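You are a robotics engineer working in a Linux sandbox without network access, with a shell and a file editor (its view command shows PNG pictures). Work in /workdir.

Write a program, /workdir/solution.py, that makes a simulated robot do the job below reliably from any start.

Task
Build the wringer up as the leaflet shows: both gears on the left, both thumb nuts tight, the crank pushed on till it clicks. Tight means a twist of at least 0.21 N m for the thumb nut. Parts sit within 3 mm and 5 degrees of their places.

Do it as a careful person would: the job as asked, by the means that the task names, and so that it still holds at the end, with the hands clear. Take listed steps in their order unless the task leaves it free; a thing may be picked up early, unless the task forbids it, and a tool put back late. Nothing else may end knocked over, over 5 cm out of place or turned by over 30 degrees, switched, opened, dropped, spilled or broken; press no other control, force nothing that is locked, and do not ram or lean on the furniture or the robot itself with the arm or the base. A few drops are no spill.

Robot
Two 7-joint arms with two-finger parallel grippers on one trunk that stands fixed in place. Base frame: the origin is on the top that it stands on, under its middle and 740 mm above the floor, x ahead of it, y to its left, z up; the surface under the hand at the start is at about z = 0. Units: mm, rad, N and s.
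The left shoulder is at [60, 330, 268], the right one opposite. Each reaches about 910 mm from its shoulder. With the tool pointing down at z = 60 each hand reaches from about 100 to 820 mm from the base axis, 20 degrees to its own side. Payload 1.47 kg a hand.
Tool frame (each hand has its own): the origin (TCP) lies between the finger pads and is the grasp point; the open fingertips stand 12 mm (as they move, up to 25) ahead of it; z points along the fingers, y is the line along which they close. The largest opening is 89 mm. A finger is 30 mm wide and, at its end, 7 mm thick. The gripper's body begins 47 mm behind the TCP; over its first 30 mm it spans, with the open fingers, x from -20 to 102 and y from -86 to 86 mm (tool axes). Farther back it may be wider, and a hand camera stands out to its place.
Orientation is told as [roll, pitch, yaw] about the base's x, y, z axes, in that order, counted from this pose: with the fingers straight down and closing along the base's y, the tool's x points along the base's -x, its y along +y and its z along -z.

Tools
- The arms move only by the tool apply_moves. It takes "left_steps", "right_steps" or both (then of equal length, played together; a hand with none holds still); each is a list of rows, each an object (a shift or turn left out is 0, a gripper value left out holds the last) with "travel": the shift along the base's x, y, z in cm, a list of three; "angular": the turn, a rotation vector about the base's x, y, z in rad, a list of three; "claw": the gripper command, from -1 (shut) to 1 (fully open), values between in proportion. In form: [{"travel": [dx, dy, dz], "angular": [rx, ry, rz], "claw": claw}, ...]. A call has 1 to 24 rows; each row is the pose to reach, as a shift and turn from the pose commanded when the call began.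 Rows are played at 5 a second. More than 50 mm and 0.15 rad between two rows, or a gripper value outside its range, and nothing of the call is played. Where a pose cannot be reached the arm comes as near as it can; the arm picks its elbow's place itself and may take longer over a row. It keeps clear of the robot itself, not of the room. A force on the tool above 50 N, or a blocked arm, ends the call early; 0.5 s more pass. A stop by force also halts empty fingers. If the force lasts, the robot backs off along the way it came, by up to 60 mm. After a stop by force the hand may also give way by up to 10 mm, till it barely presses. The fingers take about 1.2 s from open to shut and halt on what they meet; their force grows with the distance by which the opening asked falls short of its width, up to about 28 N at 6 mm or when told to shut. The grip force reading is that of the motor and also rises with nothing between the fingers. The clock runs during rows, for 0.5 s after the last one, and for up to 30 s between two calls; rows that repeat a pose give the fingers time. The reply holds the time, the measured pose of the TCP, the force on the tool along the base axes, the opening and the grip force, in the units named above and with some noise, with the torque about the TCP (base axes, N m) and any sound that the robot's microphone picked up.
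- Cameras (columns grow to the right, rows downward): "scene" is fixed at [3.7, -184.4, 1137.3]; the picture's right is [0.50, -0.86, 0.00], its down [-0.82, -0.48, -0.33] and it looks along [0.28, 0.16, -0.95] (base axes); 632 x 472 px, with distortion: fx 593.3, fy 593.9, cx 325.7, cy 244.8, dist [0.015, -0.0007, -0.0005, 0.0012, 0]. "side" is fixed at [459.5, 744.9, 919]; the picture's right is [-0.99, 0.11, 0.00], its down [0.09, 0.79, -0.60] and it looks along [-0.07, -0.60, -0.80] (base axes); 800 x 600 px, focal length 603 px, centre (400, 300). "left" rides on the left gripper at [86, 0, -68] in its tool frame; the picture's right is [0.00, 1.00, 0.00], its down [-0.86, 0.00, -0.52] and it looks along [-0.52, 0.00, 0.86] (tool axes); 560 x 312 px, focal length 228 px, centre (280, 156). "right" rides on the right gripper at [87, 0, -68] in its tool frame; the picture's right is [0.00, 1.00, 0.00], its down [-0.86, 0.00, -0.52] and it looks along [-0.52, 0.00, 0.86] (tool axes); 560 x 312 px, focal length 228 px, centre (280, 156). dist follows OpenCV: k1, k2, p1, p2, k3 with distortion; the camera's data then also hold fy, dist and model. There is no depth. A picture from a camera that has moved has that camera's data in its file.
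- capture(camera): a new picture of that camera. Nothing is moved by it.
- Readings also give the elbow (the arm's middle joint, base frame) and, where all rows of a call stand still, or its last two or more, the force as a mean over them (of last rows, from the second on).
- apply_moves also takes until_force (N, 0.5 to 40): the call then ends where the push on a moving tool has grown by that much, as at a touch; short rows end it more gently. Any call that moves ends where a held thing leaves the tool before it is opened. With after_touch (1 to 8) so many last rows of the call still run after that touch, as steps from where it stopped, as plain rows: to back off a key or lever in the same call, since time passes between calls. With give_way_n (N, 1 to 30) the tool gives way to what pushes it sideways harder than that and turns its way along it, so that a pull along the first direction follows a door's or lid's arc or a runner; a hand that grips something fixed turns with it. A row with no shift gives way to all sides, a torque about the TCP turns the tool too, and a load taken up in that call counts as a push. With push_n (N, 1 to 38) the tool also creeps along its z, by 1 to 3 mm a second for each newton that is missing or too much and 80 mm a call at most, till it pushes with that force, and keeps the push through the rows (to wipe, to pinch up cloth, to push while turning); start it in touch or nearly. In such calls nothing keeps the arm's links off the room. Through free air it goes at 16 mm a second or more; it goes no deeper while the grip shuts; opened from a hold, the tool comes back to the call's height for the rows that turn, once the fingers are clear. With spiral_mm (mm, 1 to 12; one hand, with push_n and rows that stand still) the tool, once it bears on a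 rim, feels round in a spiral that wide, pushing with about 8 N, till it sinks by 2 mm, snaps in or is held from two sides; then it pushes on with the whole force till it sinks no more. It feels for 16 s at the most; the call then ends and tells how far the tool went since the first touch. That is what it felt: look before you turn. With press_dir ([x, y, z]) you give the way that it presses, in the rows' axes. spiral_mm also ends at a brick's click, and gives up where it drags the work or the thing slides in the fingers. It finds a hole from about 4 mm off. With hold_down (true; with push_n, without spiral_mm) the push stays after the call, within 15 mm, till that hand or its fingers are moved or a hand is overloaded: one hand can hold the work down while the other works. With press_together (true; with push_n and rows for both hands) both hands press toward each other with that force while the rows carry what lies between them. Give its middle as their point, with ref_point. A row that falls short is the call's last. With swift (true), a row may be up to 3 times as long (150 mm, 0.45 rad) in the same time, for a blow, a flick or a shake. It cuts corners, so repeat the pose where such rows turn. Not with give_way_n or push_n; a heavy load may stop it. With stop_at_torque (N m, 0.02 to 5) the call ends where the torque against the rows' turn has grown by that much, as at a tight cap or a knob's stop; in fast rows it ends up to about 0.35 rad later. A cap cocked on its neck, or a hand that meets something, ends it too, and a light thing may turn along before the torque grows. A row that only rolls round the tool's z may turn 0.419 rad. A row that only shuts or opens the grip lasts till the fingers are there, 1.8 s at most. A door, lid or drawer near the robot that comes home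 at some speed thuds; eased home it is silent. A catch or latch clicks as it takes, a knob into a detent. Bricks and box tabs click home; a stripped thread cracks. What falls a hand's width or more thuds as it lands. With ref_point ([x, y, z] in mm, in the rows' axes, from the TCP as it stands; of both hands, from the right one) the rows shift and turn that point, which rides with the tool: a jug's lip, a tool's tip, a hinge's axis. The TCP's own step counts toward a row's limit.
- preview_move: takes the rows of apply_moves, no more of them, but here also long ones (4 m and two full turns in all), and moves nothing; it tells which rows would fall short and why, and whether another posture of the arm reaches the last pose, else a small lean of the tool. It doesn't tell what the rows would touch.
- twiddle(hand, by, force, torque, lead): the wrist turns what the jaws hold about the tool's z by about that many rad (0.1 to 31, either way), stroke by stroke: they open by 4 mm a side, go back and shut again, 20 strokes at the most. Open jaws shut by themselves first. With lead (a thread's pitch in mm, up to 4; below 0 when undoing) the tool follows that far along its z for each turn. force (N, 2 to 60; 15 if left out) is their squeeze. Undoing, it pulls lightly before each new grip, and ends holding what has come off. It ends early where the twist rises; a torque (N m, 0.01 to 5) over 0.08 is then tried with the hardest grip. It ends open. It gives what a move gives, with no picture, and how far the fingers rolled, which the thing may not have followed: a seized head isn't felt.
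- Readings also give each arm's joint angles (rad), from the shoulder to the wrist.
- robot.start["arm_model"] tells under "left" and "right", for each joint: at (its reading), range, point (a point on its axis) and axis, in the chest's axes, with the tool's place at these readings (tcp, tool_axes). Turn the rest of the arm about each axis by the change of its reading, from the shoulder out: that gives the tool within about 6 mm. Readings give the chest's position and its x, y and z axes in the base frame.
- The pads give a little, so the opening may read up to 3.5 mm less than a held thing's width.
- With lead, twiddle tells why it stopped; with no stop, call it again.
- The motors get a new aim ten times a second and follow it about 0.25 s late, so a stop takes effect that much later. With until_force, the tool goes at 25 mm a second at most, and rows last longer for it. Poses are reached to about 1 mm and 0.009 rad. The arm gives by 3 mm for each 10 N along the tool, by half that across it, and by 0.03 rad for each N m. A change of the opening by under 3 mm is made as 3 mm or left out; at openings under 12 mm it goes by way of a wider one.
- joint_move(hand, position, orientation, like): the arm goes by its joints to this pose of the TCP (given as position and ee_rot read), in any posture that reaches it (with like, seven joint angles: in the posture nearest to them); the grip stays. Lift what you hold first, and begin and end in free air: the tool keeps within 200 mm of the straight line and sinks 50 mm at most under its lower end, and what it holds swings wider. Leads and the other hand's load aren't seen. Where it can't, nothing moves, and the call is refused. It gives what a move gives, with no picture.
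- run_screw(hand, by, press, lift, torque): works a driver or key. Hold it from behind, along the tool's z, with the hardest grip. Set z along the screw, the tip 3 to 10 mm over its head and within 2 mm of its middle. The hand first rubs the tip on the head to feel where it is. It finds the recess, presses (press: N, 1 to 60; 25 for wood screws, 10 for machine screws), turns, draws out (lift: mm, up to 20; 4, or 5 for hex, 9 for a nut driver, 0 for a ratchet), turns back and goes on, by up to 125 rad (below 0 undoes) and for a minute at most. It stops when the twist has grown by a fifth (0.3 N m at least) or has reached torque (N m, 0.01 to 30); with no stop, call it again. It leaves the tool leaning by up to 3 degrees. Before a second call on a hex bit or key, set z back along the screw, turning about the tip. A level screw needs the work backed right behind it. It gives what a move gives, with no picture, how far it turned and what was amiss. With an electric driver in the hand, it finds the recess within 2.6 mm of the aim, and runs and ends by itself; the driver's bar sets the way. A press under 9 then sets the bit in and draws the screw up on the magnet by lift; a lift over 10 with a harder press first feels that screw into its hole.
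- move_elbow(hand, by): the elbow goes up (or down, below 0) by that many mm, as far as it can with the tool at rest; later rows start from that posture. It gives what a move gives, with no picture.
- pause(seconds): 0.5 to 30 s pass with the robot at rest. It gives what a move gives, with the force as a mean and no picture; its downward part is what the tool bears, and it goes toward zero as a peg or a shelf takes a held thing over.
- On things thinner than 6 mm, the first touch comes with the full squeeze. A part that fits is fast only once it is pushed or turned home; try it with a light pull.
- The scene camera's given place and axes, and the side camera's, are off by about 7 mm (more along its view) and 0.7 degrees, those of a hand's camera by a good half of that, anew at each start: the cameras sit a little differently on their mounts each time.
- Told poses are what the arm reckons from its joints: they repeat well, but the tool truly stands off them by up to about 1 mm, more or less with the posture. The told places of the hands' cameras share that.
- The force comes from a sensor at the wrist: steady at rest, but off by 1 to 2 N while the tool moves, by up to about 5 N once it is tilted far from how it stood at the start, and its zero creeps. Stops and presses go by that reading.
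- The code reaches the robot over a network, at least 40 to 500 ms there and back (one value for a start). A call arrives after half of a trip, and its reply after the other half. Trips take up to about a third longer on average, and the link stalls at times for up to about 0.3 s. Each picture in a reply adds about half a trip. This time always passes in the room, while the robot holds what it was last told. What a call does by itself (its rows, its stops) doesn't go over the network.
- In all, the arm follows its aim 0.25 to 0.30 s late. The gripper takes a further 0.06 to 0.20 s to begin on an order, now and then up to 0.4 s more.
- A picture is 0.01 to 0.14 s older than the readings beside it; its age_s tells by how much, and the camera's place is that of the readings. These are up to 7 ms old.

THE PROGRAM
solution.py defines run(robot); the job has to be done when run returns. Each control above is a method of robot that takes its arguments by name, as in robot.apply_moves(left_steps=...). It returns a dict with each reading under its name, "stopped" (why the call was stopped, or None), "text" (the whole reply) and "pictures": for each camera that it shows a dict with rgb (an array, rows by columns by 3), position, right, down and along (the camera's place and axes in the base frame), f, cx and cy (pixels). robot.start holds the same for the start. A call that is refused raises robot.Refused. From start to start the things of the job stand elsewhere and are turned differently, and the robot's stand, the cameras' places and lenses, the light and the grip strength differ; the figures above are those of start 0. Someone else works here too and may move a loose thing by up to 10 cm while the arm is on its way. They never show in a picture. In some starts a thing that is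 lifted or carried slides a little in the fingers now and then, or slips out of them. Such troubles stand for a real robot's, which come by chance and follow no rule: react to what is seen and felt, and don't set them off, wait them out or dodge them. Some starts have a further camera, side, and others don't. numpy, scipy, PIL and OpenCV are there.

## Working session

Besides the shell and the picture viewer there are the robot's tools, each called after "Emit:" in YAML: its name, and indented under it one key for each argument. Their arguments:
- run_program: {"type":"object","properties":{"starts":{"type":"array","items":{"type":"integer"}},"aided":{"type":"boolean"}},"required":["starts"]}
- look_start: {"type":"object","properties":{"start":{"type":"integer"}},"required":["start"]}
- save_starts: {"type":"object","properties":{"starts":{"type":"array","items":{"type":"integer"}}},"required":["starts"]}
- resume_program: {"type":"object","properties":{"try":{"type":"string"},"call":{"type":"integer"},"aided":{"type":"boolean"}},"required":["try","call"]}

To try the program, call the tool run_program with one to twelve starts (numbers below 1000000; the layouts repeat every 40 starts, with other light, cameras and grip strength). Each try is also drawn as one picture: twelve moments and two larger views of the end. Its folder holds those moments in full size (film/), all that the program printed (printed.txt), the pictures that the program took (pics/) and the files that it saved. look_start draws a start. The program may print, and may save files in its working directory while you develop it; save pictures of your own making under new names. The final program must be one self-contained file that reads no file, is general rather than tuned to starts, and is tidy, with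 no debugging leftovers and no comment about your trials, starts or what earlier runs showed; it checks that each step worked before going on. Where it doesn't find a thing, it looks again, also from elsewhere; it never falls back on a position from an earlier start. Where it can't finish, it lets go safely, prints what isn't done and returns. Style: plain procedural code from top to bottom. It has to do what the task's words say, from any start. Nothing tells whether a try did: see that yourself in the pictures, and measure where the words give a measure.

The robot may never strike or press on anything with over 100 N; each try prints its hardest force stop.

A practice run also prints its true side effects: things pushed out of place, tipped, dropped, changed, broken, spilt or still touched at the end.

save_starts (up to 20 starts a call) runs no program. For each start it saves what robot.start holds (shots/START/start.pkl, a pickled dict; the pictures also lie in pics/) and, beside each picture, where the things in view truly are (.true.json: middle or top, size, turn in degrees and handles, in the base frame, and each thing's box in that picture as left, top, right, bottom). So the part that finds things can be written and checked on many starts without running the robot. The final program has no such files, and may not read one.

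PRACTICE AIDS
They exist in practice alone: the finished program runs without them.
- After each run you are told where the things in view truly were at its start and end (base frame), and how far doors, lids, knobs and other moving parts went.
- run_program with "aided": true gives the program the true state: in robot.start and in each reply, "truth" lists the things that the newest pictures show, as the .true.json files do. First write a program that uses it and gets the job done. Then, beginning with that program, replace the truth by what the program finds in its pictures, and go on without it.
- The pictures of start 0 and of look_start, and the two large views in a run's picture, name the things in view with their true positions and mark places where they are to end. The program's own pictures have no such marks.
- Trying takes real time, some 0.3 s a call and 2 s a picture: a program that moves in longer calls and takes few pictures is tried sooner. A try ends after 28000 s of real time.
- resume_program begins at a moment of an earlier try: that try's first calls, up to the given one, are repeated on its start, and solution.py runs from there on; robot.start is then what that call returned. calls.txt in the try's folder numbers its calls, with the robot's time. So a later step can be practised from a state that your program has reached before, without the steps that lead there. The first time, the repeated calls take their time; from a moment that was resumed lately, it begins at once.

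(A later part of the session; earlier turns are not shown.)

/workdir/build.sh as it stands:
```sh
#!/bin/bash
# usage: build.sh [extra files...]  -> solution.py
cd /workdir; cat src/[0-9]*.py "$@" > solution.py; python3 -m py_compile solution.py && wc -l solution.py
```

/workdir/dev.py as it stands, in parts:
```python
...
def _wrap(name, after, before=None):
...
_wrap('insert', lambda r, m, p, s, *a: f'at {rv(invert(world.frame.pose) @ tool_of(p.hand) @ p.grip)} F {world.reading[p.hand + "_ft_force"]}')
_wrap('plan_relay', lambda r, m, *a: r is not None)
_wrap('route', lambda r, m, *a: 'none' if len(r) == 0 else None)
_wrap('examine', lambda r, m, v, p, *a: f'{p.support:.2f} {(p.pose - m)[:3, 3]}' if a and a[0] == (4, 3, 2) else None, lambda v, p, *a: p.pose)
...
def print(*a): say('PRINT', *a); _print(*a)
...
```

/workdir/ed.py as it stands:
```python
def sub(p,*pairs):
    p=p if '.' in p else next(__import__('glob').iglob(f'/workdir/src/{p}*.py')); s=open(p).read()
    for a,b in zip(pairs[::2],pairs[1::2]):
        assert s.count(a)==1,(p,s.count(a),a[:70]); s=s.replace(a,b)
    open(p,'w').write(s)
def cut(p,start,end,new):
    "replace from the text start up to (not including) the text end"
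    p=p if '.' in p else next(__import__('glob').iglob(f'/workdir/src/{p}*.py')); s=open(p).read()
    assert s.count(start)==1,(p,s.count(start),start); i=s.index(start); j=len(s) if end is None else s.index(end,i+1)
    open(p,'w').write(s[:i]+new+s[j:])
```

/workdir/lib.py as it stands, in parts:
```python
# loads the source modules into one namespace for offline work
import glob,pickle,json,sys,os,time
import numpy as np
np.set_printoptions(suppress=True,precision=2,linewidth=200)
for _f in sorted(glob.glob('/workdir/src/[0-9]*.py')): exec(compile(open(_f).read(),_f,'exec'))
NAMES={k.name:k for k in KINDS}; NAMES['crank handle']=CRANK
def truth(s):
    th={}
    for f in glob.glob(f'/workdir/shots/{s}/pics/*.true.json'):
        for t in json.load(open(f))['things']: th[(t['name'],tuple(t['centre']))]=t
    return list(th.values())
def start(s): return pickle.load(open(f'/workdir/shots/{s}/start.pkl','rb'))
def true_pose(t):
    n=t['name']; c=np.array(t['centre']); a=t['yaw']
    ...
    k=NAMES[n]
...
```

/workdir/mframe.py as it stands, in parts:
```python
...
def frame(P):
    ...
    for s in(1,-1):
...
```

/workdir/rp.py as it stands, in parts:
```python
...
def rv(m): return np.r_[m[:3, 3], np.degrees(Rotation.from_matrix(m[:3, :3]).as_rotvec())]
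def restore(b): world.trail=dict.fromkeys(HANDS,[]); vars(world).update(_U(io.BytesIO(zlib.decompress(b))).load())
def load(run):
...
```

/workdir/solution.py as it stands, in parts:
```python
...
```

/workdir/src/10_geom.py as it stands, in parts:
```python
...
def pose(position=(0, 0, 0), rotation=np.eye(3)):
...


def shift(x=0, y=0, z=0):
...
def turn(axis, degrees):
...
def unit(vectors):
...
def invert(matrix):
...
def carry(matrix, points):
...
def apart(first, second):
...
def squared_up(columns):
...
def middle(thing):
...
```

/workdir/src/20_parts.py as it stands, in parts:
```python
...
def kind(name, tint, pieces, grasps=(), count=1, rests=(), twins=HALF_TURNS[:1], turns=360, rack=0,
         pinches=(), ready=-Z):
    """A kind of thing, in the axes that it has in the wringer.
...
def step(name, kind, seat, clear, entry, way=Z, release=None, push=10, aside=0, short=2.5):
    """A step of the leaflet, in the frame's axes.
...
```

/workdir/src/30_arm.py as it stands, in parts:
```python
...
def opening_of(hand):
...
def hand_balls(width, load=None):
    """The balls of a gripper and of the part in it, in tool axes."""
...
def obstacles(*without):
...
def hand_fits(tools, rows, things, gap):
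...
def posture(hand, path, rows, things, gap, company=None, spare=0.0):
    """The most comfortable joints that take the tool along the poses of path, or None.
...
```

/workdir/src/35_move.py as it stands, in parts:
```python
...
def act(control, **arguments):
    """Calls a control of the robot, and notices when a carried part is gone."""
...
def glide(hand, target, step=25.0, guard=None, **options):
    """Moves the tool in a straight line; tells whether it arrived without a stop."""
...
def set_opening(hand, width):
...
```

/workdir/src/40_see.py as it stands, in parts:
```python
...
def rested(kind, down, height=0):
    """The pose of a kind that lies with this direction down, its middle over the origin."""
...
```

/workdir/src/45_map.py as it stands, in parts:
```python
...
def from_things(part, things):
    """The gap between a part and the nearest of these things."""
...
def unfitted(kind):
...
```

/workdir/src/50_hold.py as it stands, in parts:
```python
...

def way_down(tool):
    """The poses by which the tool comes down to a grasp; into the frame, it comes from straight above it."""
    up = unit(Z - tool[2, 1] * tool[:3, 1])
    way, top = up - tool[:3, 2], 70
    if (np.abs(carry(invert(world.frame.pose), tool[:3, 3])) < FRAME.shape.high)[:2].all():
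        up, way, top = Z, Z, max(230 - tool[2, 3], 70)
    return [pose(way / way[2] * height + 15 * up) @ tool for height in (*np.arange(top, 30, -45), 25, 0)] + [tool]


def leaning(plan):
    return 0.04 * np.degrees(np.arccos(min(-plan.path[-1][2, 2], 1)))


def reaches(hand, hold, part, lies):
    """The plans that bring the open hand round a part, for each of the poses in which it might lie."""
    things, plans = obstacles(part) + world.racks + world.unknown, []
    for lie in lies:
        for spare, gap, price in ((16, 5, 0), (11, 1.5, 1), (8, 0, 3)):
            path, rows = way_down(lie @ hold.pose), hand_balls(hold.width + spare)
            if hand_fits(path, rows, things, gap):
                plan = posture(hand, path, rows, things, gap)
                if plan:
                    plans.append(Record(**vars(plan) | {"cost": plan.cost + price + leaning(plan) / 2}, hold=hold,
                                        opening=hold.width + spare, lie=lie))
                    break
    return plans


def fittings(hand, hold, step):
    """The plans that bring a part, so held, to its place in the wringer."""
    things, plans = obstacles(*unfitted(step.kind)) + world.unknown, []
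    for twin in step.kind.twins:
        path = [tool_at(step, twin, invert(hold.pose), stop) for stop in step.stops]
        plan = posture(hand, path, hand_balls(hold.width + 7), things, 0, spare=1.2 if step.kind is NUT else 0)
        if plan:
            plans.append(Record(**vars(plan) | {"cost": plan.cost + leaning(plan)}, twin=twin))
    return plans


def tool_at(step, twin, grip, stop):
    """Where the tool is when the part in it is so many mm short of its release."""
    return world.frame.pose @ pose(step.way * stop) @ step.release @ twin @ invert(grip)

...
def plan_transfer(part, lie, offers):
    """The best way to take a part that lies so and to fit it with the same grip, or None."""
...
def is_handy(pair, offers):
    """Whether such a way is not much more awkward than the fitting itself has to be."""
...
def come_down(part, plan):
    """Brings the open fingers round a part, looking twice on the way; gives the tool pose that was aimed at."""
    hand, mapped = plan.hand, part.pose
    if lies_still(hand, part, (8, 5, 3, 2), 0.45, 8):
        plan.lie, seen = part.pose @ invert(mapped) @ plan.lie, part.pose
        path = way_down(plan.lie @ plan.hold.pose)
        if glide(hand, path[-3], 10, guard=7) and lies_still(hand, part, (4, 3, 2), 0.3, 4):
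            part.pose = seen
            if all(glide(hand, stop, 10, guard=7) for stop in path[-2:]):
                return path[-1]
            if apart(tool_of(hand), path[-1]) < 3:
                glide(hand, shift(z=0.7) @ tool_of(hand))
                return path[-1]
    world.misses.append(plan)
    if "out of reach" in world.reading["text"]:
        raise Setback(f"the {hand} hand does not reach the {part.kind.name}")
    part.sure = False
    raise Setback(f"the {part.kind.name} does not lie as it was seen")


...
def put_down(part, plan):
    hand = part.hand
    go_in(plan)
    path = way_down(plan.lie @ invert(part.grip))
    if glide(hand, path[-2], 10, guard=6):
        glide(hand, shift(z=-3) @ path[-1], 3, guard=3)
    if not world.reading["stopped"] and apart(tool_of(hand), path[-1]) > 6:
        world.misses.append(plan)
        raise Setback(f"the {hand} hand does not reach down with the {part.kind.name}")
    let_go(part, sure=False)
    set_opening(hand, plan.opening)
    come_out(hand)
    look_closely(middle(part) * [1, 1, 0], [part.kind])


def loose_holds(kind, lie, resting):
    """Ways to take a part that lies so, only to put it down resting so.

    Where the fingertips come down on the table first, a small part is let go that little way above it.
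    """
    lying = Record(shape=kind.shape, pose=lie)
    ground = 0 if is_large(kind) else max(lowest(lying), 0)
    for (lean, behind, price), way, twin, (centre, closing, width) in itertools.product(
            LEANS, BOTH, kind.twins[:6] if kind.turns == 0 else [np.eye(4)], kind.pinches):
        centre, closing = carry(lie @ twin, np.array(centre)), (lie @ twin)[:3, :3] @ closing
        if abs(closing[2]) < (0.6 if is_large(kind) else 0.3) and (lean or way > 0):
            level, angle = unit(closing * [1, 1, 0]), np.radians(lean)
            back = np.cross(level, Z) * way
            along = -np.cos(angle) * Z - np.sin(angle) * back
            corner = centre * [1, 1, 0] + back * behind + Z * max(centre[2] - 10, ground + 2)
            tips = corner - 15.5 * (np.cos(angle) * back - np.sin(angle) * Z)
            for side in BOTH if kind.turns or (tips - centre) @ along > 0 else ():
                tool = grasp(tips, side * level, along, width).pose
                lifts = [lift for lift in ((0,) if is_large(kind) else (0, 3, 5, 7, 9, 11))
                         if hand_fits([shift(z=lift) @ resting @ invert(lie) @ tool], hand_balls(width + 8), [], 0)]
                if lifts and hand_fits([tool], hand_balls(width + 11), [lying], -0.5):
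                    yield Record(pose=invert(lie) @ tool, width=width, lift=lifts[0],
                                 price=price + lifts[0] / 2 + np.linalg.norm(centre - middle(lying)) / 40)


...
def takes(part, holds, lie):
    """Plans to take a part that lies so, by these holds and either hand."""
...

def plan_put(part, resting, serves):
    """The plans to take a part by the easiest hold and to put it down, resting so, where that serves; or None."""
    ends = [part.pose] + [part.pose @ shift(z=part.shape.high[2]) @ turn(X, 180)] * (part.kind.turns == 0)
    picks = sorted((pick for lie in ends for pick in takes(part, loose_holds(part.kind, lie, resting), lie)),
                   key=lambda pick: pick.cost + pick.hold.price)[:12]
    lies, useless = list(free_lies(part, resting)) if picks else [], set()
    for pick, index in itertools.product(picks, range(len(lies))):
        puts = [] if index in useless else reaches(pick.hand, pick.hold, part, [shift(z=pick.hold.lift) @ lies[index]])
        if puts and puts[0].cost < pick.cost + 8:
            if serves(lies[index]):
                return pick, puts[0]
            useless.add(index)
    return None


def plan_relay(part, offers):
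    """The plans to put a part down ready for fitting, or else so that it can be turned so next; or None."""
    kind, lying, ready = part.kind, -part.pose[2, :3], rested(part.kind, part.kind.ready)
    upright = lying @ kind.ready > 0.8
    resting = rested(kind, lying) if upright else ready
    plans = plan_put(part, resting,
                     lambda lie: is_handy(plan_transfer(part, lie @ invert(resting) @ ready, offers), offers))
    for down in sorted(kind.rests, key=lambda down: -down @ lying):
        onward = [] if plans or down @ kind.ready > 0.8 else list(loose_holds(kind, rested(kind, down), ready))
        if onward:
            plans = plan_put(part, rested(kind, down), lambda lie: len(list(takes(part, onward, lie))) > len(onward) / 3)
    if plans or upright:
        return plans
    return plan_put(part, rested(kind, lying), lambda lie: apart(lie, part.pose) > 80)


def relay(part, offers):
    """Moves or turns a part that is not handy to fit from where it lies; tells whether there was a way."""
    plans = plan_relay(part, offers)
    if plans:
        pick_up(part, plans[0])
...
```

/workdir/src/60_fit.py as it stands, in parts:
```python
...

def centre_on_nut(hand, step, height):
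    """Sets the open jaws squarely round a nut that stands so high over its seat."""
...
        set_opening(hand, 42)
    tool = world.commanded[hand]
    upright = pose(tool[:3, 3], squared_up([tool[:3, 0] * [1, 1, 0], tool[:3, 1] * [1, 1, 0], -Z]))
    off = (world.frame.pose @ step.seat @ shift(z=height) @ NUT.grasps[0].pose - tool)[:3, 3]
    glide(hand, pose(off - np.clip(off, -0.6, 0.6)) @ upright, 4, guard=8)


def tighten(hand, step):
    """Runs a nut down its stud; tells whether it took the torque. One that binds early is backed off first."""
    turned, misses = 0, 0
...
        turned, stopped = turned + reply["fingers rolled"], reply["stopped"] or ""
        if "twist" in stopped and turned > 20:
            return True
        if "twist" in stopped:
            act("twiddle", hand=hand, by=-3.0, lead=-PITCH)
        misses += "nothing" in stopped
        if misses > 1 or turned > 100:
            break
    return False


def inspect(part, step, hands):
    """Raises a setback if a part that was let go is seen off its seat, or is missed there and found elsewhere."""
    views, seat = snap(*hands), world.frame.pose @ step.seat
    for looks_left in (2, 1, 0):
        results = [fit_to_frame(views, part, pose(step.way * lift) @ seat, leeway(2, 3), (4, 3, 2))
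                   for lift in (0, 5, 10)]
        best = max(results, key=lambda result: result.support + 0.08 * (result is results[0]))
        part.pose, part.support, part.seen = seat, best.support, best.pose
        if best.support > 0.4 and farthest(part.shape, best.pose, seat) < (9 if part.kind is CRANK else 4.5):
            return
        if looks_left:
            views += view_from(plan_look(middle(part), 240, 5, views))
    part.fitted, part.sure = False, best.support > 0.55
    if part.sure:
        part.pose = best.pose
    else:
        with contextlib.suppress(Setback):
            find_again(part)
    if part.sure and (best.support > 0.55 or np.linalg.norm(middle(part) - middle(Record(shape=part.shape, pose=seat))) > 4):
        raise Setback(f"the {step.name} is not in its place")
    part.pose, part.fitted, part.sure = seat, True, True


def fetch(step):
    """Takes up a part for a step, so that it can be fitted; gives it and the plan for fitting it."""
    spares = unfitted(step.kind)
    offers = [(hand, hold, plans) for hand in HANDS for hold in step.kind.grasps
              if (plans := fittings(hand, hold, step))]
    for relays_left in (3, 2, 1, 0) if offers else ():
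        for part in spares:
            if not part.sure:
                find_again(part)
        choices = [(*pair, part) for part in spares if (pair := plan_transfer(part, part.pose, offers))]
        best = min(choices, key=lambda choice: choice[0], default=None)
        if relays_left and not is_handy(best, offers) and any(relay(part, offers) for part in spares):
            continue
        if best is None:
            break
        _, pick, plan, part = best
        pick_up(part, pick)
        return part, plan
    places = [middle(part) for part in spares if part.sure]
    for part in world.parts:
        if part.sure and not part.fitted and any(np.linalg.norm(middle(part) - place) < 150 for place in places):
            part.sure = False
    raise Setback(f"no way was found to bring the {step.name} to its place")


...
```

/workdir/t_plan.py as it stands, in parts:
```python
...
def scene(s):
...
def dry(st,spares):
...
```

```bash
cd /workdir; cat > /tmp/e.py <<'EOF'
from ed import *
cut('60','def centre_on_nut','def inspect','''def centre_on_nut(hand, step, height):
    """Sets the open jaws squarely round a nut that stands so high over its seat."""
    if opening_of(hand) < 38:
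        set_opening(hand, 42)
    tool = world.commanded[hand]
    upright = pose(tool[:3, 3], squared_up([tool[:3, 0] * [1, 1, 0], tool[:3, 1] * [1, 1, 0], -Z]))
    off = (world.frame.pose @ step.seat @ shift(z=height) @ NUT.grasps[0].pose - tool)[:3, 3]
    glide(hand, pose(off - np.clip(off, -0.6, 0.6)) @ upright, 4, guard=8)


def tighten(hand, step):
    """Runs a nut down its stud; tells whether it took the torque. One that binds early is backed off first."""
    turned, misses = 0, 0
    for torque in (0.3, 0.3, 0.3, 0.3, 0.3, 0.26, 0.26, 0.23):
        centre_on_nut(hand, step, max(9 - turned * PITCH / (2 * np.pi), 2))
        reply = act("twiddle", hand=hand, by=20.0, lead=PITCH, torque=torque)
        turned, stopped = turned + reply["fingers rolled"], reply["stopped"] or ""
        if "twist" in stopped and turned > 20:
            return True
        if "twist" in stopped:
            act("twiddle", hand=hand, by=-3.0, lead=-PITCH)
        misses += "nothing" in stopped
        if misses > 1 or turned > 100:
            break
    return False


''')
EOF
PYTHONPATH=. python /tmp/e.py; cat t_fail.py; cat t_drop.py; grep -n "def lies_still" -A3 src/50_hold.py; grep -n "def travel" src/35_move.py
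```

```text
from rp import *
import lib
from t_plan import dry,deg
CASES={'roller':('017_start43',605,4),'spring':('017_start43',1640,8),'nut':('017_start43',2729,11),'fork':('017_start46',366,2),'board':('017_start46',1306,13),'driven':('017_start46',497,3),'crank':('017_start43',3327,14),'nutb':('017_start45',1044,11)}
def case(name):
    run,n,si=CASES[name]; shots,marks=load(run); st=STEPS[si]
    m=[m for m in marks if m[1]>=n][0]; restore(m[2]); world.reading=[s for s in shots if s[0]<=n][-1][3]
    if name in('roller','fork','board','driven','crank','nutb'):
        m=[m for m in marks if m[1]<n and m[0]=='find_again'][-1]; restore(m[2])
    p=min([p for p in world.parts if p.kind is st.kind and not p.fitted],key=lambda p:p.sure); p.sure=True
    return st,p
if __name__=='__main__':
  for name in sys.argv[1:]:
    st,p=case(name); k=p.kind; print('##',name,middle(p),rv(p.pose),'racks',[r.pose[:3,3].round().tolist() for r in world.racks])
    offers=[(h,hold,pl) for h in HANDS for hold in k.grasps if (pl:=fittings(h,hold,st))]
    lying=-p.pose[2,:3]
    for resting in (rested(k,k.ready),rested(k,lying)):
        holds=list(loose_holds(k,p.pose,resting)); things=obstacles(p)+world.racks+world.unknown
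        fits=[h for h in holds if hand_fits(way_down(p.pose@h.pose),hand_balls(h.width+8),things,0)]
        tk=list(takes(p,holds,p.pose)); print('  holds',len(holds),'fit',len(fits),'takes',len(tk),'lies',len(list(free_lies(p,resting))))
    print('  ',dry(st,[p])[1])
from t_plan import *
EXTRA={'drip pan':[Z],'top bar':[X],'feed board':[X]}
def dropped(p,rng):
    k=p.kind; m=middle(p); goal=middle(world.frame)
    rests=list(k.rests if k is not BOARD else k.rests[:1])
    for _ in range(200):
        sh=rng.choice([0,0,rng.uniform(0,.3),rng.uniform(0,1)]); c=m+(goal-m)*sh+rng.normal(size=3)*rng.choice([25,60,100])
        i=rng.integers(len(rests)); lie=shift(*c[:2])@turn(Z,rng.uniform(0,360) if not is_large(k) or k is CRANK else heading_of(p.pose)+rng.normal()*40)@rested(k,rests[i])
        b=balls(k.shape); pts=carry(shift(z=.6)@lie,b[:,:3])
        bases=[Record(shape=solid([rod(2,0,0,72,0,200,DARK)]),pose=shift(60,y)) for y in (330,-330)]
        if c[0]<690 and c[0]>0 and c[1]>world.frame.pose[1,3]-480 and c[1]<world.frame.pose[1,3]+540 and room(pts,b[:,3],obstacles(p)+world.racks+bases).min()>0: return lie,i
    return None,None
if __name__=='__main__':
  rng=np.random.default_rng(int(sys.argv[1])); 
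  for s in map(int,sys.argv[2:]):
    try: scene(s)
    except StopIteration: continue
    for j,st in enumerate(STEPS):
        spares=[p for p in world.parts if p.kind is st.kind and not p.fitted and p.sure]
        if not spares: continue
        p=spares[0]; lie,i=dropped(p,rng)
        if lie is not None:
            p.pose=lie; m=middle(p); t=time.time(); b=balls(p.shape); g=room(carry(lie,b[:,:3])+[0,0,0],b[:,3]*0,[],0).min()
            near=min(np.min(distance(o.shape,carry(invert(o.pose),carry(lie,b[:,:3])))-b[:,3]) for o in obstacles(p)+world.racks)
            _,o=dry(st,[p]); print(s,j,p.kind.name.split()[-1],'rest',i,m[:2].round(),f'near {near:.0f} col {from_columns(m):.0f}',o,flush=True)
            if 'FAIL' in o: pickle.dump((s,j,lie),open(f'v/fail_{s}_{j}_{sys.argv[1]}.pkl','wb'))
        p.fitted=True; p.pose=world.frame.pose@st.seat
93:def lies_still(hand, part, reaches, least, within):
94-    """Fits a part to a new picture; tells whether it is within so many mm of its old place, or else hidden."""
95-    views, expected = showing(snap(hand), part), part.pose
96-    examine(views, part, reaches)
49:def travel(plan, attempts):
```

```bash
cd /workdir; cat t_plan.py; cat > t_x.py <<'EOF'
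from rp import *
from t_plan import dry
def state(run,ck,n):
    shots,marks=load(run); restore(open(f'runs/{run}/{ck}','rb').read()); world.reading=[s for s in shots if s[0]<=n][-1][3]; world.misses=[]
    return shots
state('021_start65','ck_11_991.bin',991); st=STEPS[11]
p=unfitted(NUT)[0]; k=NUT; print(middle(p),p.sure,rv(world.leaflet.pose), from_things(p,[world.leaflet]))
things=obstacles(p)+world.racks+world.unknown
holds=list(loose_holds(k,p.pose,rested(k,k.ready)))
print(len(holds))
for h in holds:
    t=p.pose@h.pose
    if hand_fits([t],hand_balls(h.width+8),things,0): print(rv(t),hand_fits(way_down(t),hand_balls(h.width+8),things,0),[len(reaches(hd,h,p,[p.pose])) for hd in HANDS])
print(dry(st,[p])[1])
EOF
python t_x.py
```

```text
from t_ortho import *
def scene(s):
    st=start(s); wake_up(Record(start=st)); th=truth(s)
    for f in glob.glob(f'runs/008_start{s}/data.pkl'): th=pickle.load(open(f,'rb'))[2]
    lf=next(t for t in th if t['name']=='leaflet'); dr=next(t for t in th if t['name']=='driven roller')
    x,y=round(dr['centre'][0]+90,-1),round(dr['centre'][1]-311,-1)
    world.frame=Record(shape=FRAME.shape,pose=shift(x,y)); world.leaflet=Record(shape=LEAFLET_STAND,pose=true_pose(lf)@turn(Y,28))
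    world.fixtures+=[world.frame,world.leaflet]; world.unknown=[Record(shape=solid([box(220,1200,y+q*WORK_SPAN,y+q*2000,0,270,DARK) for q in (1,)]),pose=np.eye(4))]
    c=map_cells(0); world.table=(c[...,0]<700)&(c[...,1]>y-490)
    world.parts=[new_part(k) for k in KINDS for _ in range(k.count)]
    for t in th:
        if t['name'] in NAMES:
            p=true_pose(t)
            if t['name']=='feed board' and t.get('tilt',0)>15: p=pose(t['centre'])@turn(Y,-t['tilt'])@shift(z=-4)
            claim(new_part(NAMES[t['name']],p))
def deg(pl): return f'{np.degrees(np.arccos(min(-pl.path[0][2,2],1))):.0f}'
def dry(st,spares):
    "the planning of fetch without the robot"
    offers=[(h,hold,pl) for h in HANDS for hold in st.kind.grasps if (pl:=fittings(h,hold,st))]
    if not offers: return spares[0],f'NOOFFER({st.name})'
    o=''; t1=time.time()
    for left in (3,2,1,0):
        ch=[(*pr,p) for p in spares if (pr:=plan_transfer(p,p.pose,offers))]; best=min(ch,key=lambda c:c[0],default=None)
        if left and not is_handy(best,offers):
            pr,p=next(((pr,p) for p in spares if (pr:=plan_relay(p,offers))),(None,None))
            if pr:
                o+=f'R{pr[0].hand[0]}[{pr[0].cost:.1f} g{min(column_gap(np.array(pr[0].path)).min(),99):.0f}]{deg(pr[0])}/{deg(pr[1])}>'; o+=f'h{pr[0].hold.lift}' if pr[0].hold.lift else ''; p.pose=shift(z=-pr[0].hold.lift)@pr[1].lie; continue
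        if best is None: return spares[0],o+f'FAIL({st.name})'
        g=column_gap(np.array(best[1].path)).min()
        return best[3],o+f'{best[1].hand[0]}{best[0]:.1f}'+(f'(g{g:.0f})' if g<18 else '')+(f':{time.time()-t1:.0f}s' if time.time()-t1>8 else '')
if __name__=='__main__':
  for s in map(int,sys.argv[1:]):
    try: scene(s)
    except StopIteration: continue
    out=[]; t0=time.time()
    for st in STEPS:
        spares=[p for p in world.parts if p.kind is st.kind and not p.fitted and p.sure]
        if not spares: out.append('?'); continue
        p,o=dry(st,spares); out.append(o)
        p.fitted=True; p.pose=world.frame.pose@st.seat
    print(s,world.frame.pose[:2,3],' '.join(out),round(time.time()-t0),flush=True)
[ 536.18 -305.58    6.62] False [ 546.4  -207.65    2.38   -0.62   29.17    1.47] -3.6549217455940237
108
[ 523.17 -305.58   29.49 -161.78   -0.    -78.91] False [0, 0]
FAIL(right thumb nut)
```

```bash
cd /workdir; cat > /tmp/e.py <<'EOF'
from ed import *
cut('50','def way_down','def leaning','''def chance_leans(count=50):
    """Rows like those of LEANS, drawn from all that still have the pads over what they pinch."""
    leans = world.dice.uniform(1, 68, count)
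    farthest_back = np.minimum(31 * np.cos(np.radians(leans)) - 4, 7.5 / np.tan(np.radians(leans)))
    return np.column_stack([leans, world.dice.uniform(4 - leans / 6, farthest_back), np.zeros(count)])


def ways_down(tool):
    """The paths by which the tool may come to a grasp: aslant, from high above, or along its fingers."""
    up, back = unit(Z - tool[2, 1] * tool[:3, 1]), -tool[:3, 2]
    slanted = [(up + back) / (up + back)[2] * height + 15 * up for height in (70, 25, 0)]
    plumb = [(height + 15) * Z for height in (*np.arange(max(230 - tool[2, 3], 70), 30, -45), 25, 0)]
    endwise = [back * length + 2 * Z for length in (140, 105, 70, 40, 15)]
    in_frame = (np.abs(carry(invert(world.frame.pose), tool[:3, 3])) < FRAME.shape.high)[:2].all()
    return [[pose(offset) @ tool for offset in (*way, 0 * Z)] for way in (slanted, plumb, endwise)[int(in_frame):]]


def path_to(plan, tool):
    """The path of a plan, moved so that it ends at this pose."""
    return [pose(stop[:3, 3] - plan.path[-1][:3, 3]) @ tool for stop in plan.path]


''')
cut('50','def reaches','def fittings','''def reaches(hand, hold, part, lies):
    """The plans that bring the open hand round a part, for each of the poses in which it might lie."""
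    things, plans = obstacles(part) + world.racks + world.unknown, []
    for lie in lies:
        for spare, gap, price in ((16, 5, 0), (11, 1.5, 1), (8, 0, 3), (6, -1.5, 8)):
            rows, tool = hand_balls(hold.width + spare), lie @ hold.pose
            paths = ways_down(tool) if hand_fits([tool], rows, things, gap) else []
            path = next((path for path in paths if hand_fits(path, rows, things, gap)), None)
            plan = path and posture(hand, path, rows, things, gap)
            if plan:
                plan.cost += price + leaning(plan) / 2 + (path is not paths[0])
                plans.append(Record(**vars(plan), hold=hold, opening=hold.width + spare, lie=lie))
                break
    return plans


''')
sub('50','path = way_down(plan.lie @ plan.hold.pose)','path = path_to(plan, plan.lie @ plan.hold.pose)','path = way_down(plan.lie @ invert(part.grip))','path = path_to(plan, plan.lie @ invert(part.grip))',
'def loose_holds(kind, lie, resting):','def loose_holds(kind, lie, resting, leans=LEANS):','            LEANS, BOTH, kind.twins[:6]','            leans, BOTH, kind.twins[:6]',
'def plan_put(part, resting, serves):','def plan_put(part, resting, serves, leans=LEANS):',
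'''    picks = sorted((pick for lie in ends for pick in takes(part, loose_holds(part.kind, lie, resting), lie)),
''','''    picks = sorted((pick for lie in ends for pick in takes(part, loose_holds(part.kind, lie, resting, leans), lie)),
''',
'''    if plans or upright:
        return plans
    return plan_put(part, rested(kind, lying), lambda lie: apart(lie, part.pose) > 80)


def relay(part, offers):
    """Moves or turns a part that is not handy to fit from where it lies; tells whether there was a way."""
    plans = plan_relay(part, offers)
''','''    return plans


def plan_rescue(part):
    """The plans to take a part out of a tight spot in any way at all and to put it in the open; or None."""
    for leans in (LEANS, chance_leans(), chance_leans()):
        plans = plan_put(part, rested(part.kind, -part.pose[2, :3]), lambda lie: apart(lie, part.pose) > 80, leans)
        if plans:
            return plans
        if part.kind.turns == 0:
            part.pose = part.pose @ turn(Z, world.dice.uniform(0, 30))
    return None


def relay(part, plans):
    """Takes a part and puts it down again by a pair of plans; tells whether there were any."""
''')
sub('60','''        if relays_left and not is_handy(best, offers) and any(relay(part, offers) for part in spares):
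            continue
''','''        if relays_left and not is_handy(best, offers):
            if any(relay(part, plan_relay(part, offers)) for part in spares):
                continue
            if best is None and any(relay(part, plan_rescue(part)) for part in spares):
                continue
''')
sub('t_plan.py',"            if pr:\n","            if not pr and best is None: pr,p=next(((pr,p) for p in spares if (pr:=plan_rescue(p))),(None,None)); o+='X'*bool(pr)\n            if pr:\n")
sub('dev.py',"_wrap('plan_relay', lambda r, m, *a: r is not None)","_wrap('plan_relay', lambda r, m, *a: r is not None)\n_wrap('plan_rescue', lambda r, m, *a: r is not None)")
EOF
PYTHONPATH=. python /tmp/e.py; cat > t_x.py <<'EOF'
from rp import *
from t_plan import dry
def state(run,ck,n):
    shots,marks=load(run); restore(open(f'runs/{run}/{ck}','rb').read()); world.reading=[s for s in shots if s[0]<=n][-1][3]; world.misses=[]
    return shots
state('021_start65','ck_11_991.bin',991); st=STEPS[11]
p=unfitted(NUT)[0]; p.sure=True; t=time.time(); print(dry(st,[p])[1],time.time()-t)
for down,z in ((-Z,12.5),(X,12.5)):
  for xy in ((0,75),(0,0),(25,-60),(-30,20)):
    state('021_start71','ck_08_668.bin',668); st=STEPS[8]
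    p=unfitted(SPRING)[0]; p.sure=True; p.pose=world.frame.pose@shift(*xy)@turn(Z,40)@rested(SPRING,down,z)
    t=time.time(); print(down,xy,dry(st,[p])[1],time.time()-t,flush=True)
EOF
python t_x.py
```

```text
XRr[2.5 g99]3/3>r0.2:9s 8.923433303833008
[-0. -0. -1.] (0, 75) FAIL(right spring) 24.81234312057495
[-0. -0. -1.] (0, 0) Rl[5.1 g51]65/65>r0.4:9s 9.354217290878296
[-0. -0. -1.] (25, -60) FAIL(right spring) 24.392571687698364
[-0. -0. -1.] (-30, 20) XRr[4.9 g99]18/18>r0.5:15s 15.59849500656128
[1. 0. 0.] (0, 75) FAIL(right spring) 41.173423767089844
[1. 0. 0.] (0, 0) FAIL(right spring) 41.27458620071411
[1. 0. 0.] (25, -60) FAIL(right spring) 39.74225473403931
[1. 0. 0.] (-30, 20) FAIL(right spring) 41.535932302474976
```

```bash
cd /workdir; cat > t_x.py <<'EOF'
from rp import *
from t_plan import dry
def state(run,ck,n):
    shots,marks=load(run); restore(open(f'runs/{run}/{ck}','rb').read()); world.reading=[s for s in shots if s[0]<=n][-1][3]; world.misses=[]
    return shots
for down,xy in ((-Z,(0,75)),(-Z,(25,-60)),(X,(0,0)),(X,(-30,20))):
    state('021_start71','ck_08_668.bin',668); st=STEPS[8]
    p=unfitted(SPRING)[0]; p.sure=True; k=SPRING
    things=obstacles(p)+world.racks+world.unknown; n=[0,0,0,0]; ok=[]
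    for yaw in (0,10,20):
        p.pose=world.frame.pose@shift(*xy)@turn(Z,40)@rested(SPRING,down,12.5)@turn(Z,yaw)
        for h in loose_holds(k,p.pose,rested(k,down),chance_leans(40)):
            t=p.pose@h.pose; rows=hand_balls(h.width+6); n[0]+=1
            if hand_fits([t],rows,things,-1.5):
                n[1]+=1; w=[hand_fits(q,rows,things,-1.5) for q in ways_down(t)]; r=[len(reaches(hd,h,p,[p.pose])) for hd in HANDS] if any(w) else []
                n[2]+=any(w); n[3]+=any(r); ok.append((np.degrees(np.arccos(-t[2,2])).round(),np.degrees(np.arctan2(t[1,2],t[0,2])).round(),t[2,0]>0,w,r))
    print(down,xy,n)
    for o in sorted(ok)[::max(1,len(ok)//12)]: print('   ',*o)
EOF
python t_x.py
```

```text
[-0. -0. -1.] (0, 75) [2268, 0, 0, 0]
[-0. -0. -1.] (25, -60) [2268, 3, 1, 0]
    63.0 -10.0 True [np.False_, np.False_] []
    66.0 -10.0 True [np.False_, np.False_] []
    68.0 -10.0 True [np.False_, np.True_] [0, 0]
[1. 0. 0.] (0, 0) [2076, 0, 0, 0]
[1. 0. 0.] (-30, 20) [2076, 0, 0, 0]
```

```bash
cd /workdir; ls shots | tr '\n' ' '; (timeout 560 python t_plan.py 0 3 9 37 > o1.txt 2>&1 &) ; timeout 560 python t_plan.py 12 27 39 10 > o2.txt 2>&1; sleep 5; cat o1.txt o2.txt
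```

```text
0 1 10 11 12 13 14 15 16 17 18 19 2 20 21 22 23 24 25 26 27 28 29 3 30 31 32 33 34 35 36 37 38 39 4 5 6 7 8 9 0 [340.  50.] l0.6 l0.4 r0.4 r2.7(g11) l1.0 r0.6 r1.8 l0.4 l0.5 r0.6 l0.5(g15) Rl[0.8 g23]20/20>l0.4:10s l2.5 l1.7 Rl[0.7 g99]20/20>Rl[3.7 g99]20/70>r6.3 27
3 [ 290. -100.] r0.7 l0.8 r4.8 r0.6 r0.6 l0.8 r4.8 l0.5 l1.1(g13) r0.6 r4.5 Rr[0.8 g85]35/35>l1.3 l1.9 r1.6 Rl[0.8 g99]20/20>Rl[1.7 g99]20/70>r6.3 25
9 [290. 100.] l0.7 r0.6 r0.5 l4.3 l1.1 l2.0 Rr[3.0 g25]65/65>l0.5:12s r0.5 r0.4 r0.6 l0.4 l0.6 l4.6 l2.2 Rl[0.7 g99]20/20>Rl[0.7 g99]20/70>r5.9 29
37 [340.  50.] r0.6 l0.5 l2.3 r2.7(g10) l1.0 l0.5 Rl[0.5 g99]12/12>l1.7 l0.5(g18) r0.5 r0.6 l0.4 l0.5 l2.5 l1.7 Rl[0.7 g99]20/20>Rl[3.7 g99]20/70>r6.3 21
12 [340.  50.] r0.7 l0.5 r0.8 r2.7(g10) l1.0 l0.5 l0.9 r0.5 r0.4 r0.6 l0.5 Rl[1.8 g15]52/52>l0.4:11s l2.5 l1.7 Rl[0.1 g99]0/0>Rr[0.8 g99]20/70>r8.0 27
27 [290. 100.] l0.8 r0.8 l0.7 l4.3 l1.1 l2.2 Rl[0.9 g16]20/20>l0.6 r0.8 Rr[11.9 g0]62/62>l0.5:14s r0.6 l0.5 l0.4 l4.6 Rl[0.2 g99]0/0>Rl[0.7 g99]20/20>Rr[0.6 g99]20/20>FAIL(far feed board) Rl[0.7 g99]20/20>Rl[3.5 g99]20/70>r5.1 67
39 [340.  50.] r0.5 r0.7 r0.6 r2.6(g11) l1.0 l0.5 l0.8 r0.5 l1.0 r0.6 l0.5 Rl[2.2 g13]50/50>l0.4:8s l2.4 l1.6 Rl[0.2 g99]0/0>Rl[1.1 g99]50/40>r5.2 35
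10 [340. -50.] r0.6 r0.7 l0.8 r0.5 r0.6 l0.8 l2.1 r1.9 Rr[3.8 g13]65/65>l0.5 r0.6 l0.5 r0.4 l1.9 l1.7 Rl[0.1 g99]0/0>Rl[2.2 g99]42/48>r4.8 22
```

```bash
cd /workdir; cat > t_x.py <<'EOF'
from t_plan import *
scene(27)
for st in STEPS[:12]:
    p=[p for p in unfitted(st.kind)][0]; p.fitted=True; p.pose=world.frame.pose@st.seat
print([(t['centre'],t['yaw'],t.get('tilt')) for t in truth(27) if t['name']=='feed board'])
for st in STEPS[12:14]:
    offers=[(h,hold,pl) for h in HANDS for hold in st.kind.grasps if (pl:=fittings(h,hold,st))]
    print(st.name,[(h,i,[round(q.cost,1) for q in pl]) for i,(h,hold,pl) in enumerate(offers)])
    for p in unfitted(BOARD):
        pr=plan_transfer(p,p.pose,offers); print(middle(p),p.pose[:3,:3].round(2).tolist(),pr and pr[0])
    p,o=dry(st,unfitted(BOARD)); print(o,middle(p),p.pose[:3,:3].round(2).tolist()); p.fitted=True; p.pose=world.frame.pose@st.seat
EOF
python t_x.py
```

```text
[([330.0, 422.0, 14.0], -90.0, 30), ([442.0, 432.0, 16.0], -85.0, 0)]
near feed board [('left', 0, [np.float64(4.4)]), ('left', 1, [np.float64(7.5)]), ('left', 2, [np.float64(3.9)]), ('right', 3, [np.float64(1.4)]), ('right', 4, [np.float64(1.4)]), ('right', 5, [np.float64(2.4)]), ('right', 6, [np.float64(2.5)])]
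[330. 422.  14.] [[0.87, 0.0, -0.5], [0.0, 1.0, 0.0], [0.5, 0.0, 0.87]] None
[442. 432.  16.] [[1.0, -0.09, 0.0], [0.09, 1.0, 0.0], [0.0, 0.0, 1.0]] 4.553367875286133
l4.6 [442. 432.  16.] [[1.0, -0.09, 0.0], [0.09, 1.0, 0.0], [0.0, 0.0, 1.0]]
far feed board [('left', 0, [np.float64(1.3)]), ('left', 1, [np.float64(1.4)]), ('left', 2, [np.float64(1.3)]), ('left', 3, [np.float64(1.4)]), ('right', 4, [np.float64(1.3)]), ('right', 5, [np.float64(1.3)]), ('right', 6, [np.float64(1.4)]), ('right', 7, [np.float64(1.5)])]
[330. 422.  14.] [[0.87, 0.0, -0.5], [0.0, 1.0, 0.0], [0.5, 0.0, 0.87]] None
Rl[0.2 g99]0/0>Rl[0.7 g99]20/20>Rr[0.6 g99]20/20>FAIL(far feed board) [350.   300.    13.96] [[0.0, -1.0, -0.0], [0.87, 0.0, -0.5], [0.5, 0.0, 0.87]]
```

```bash
cd /workdir; ./build.sh dev.py
```

```text
2186 solution.py
```

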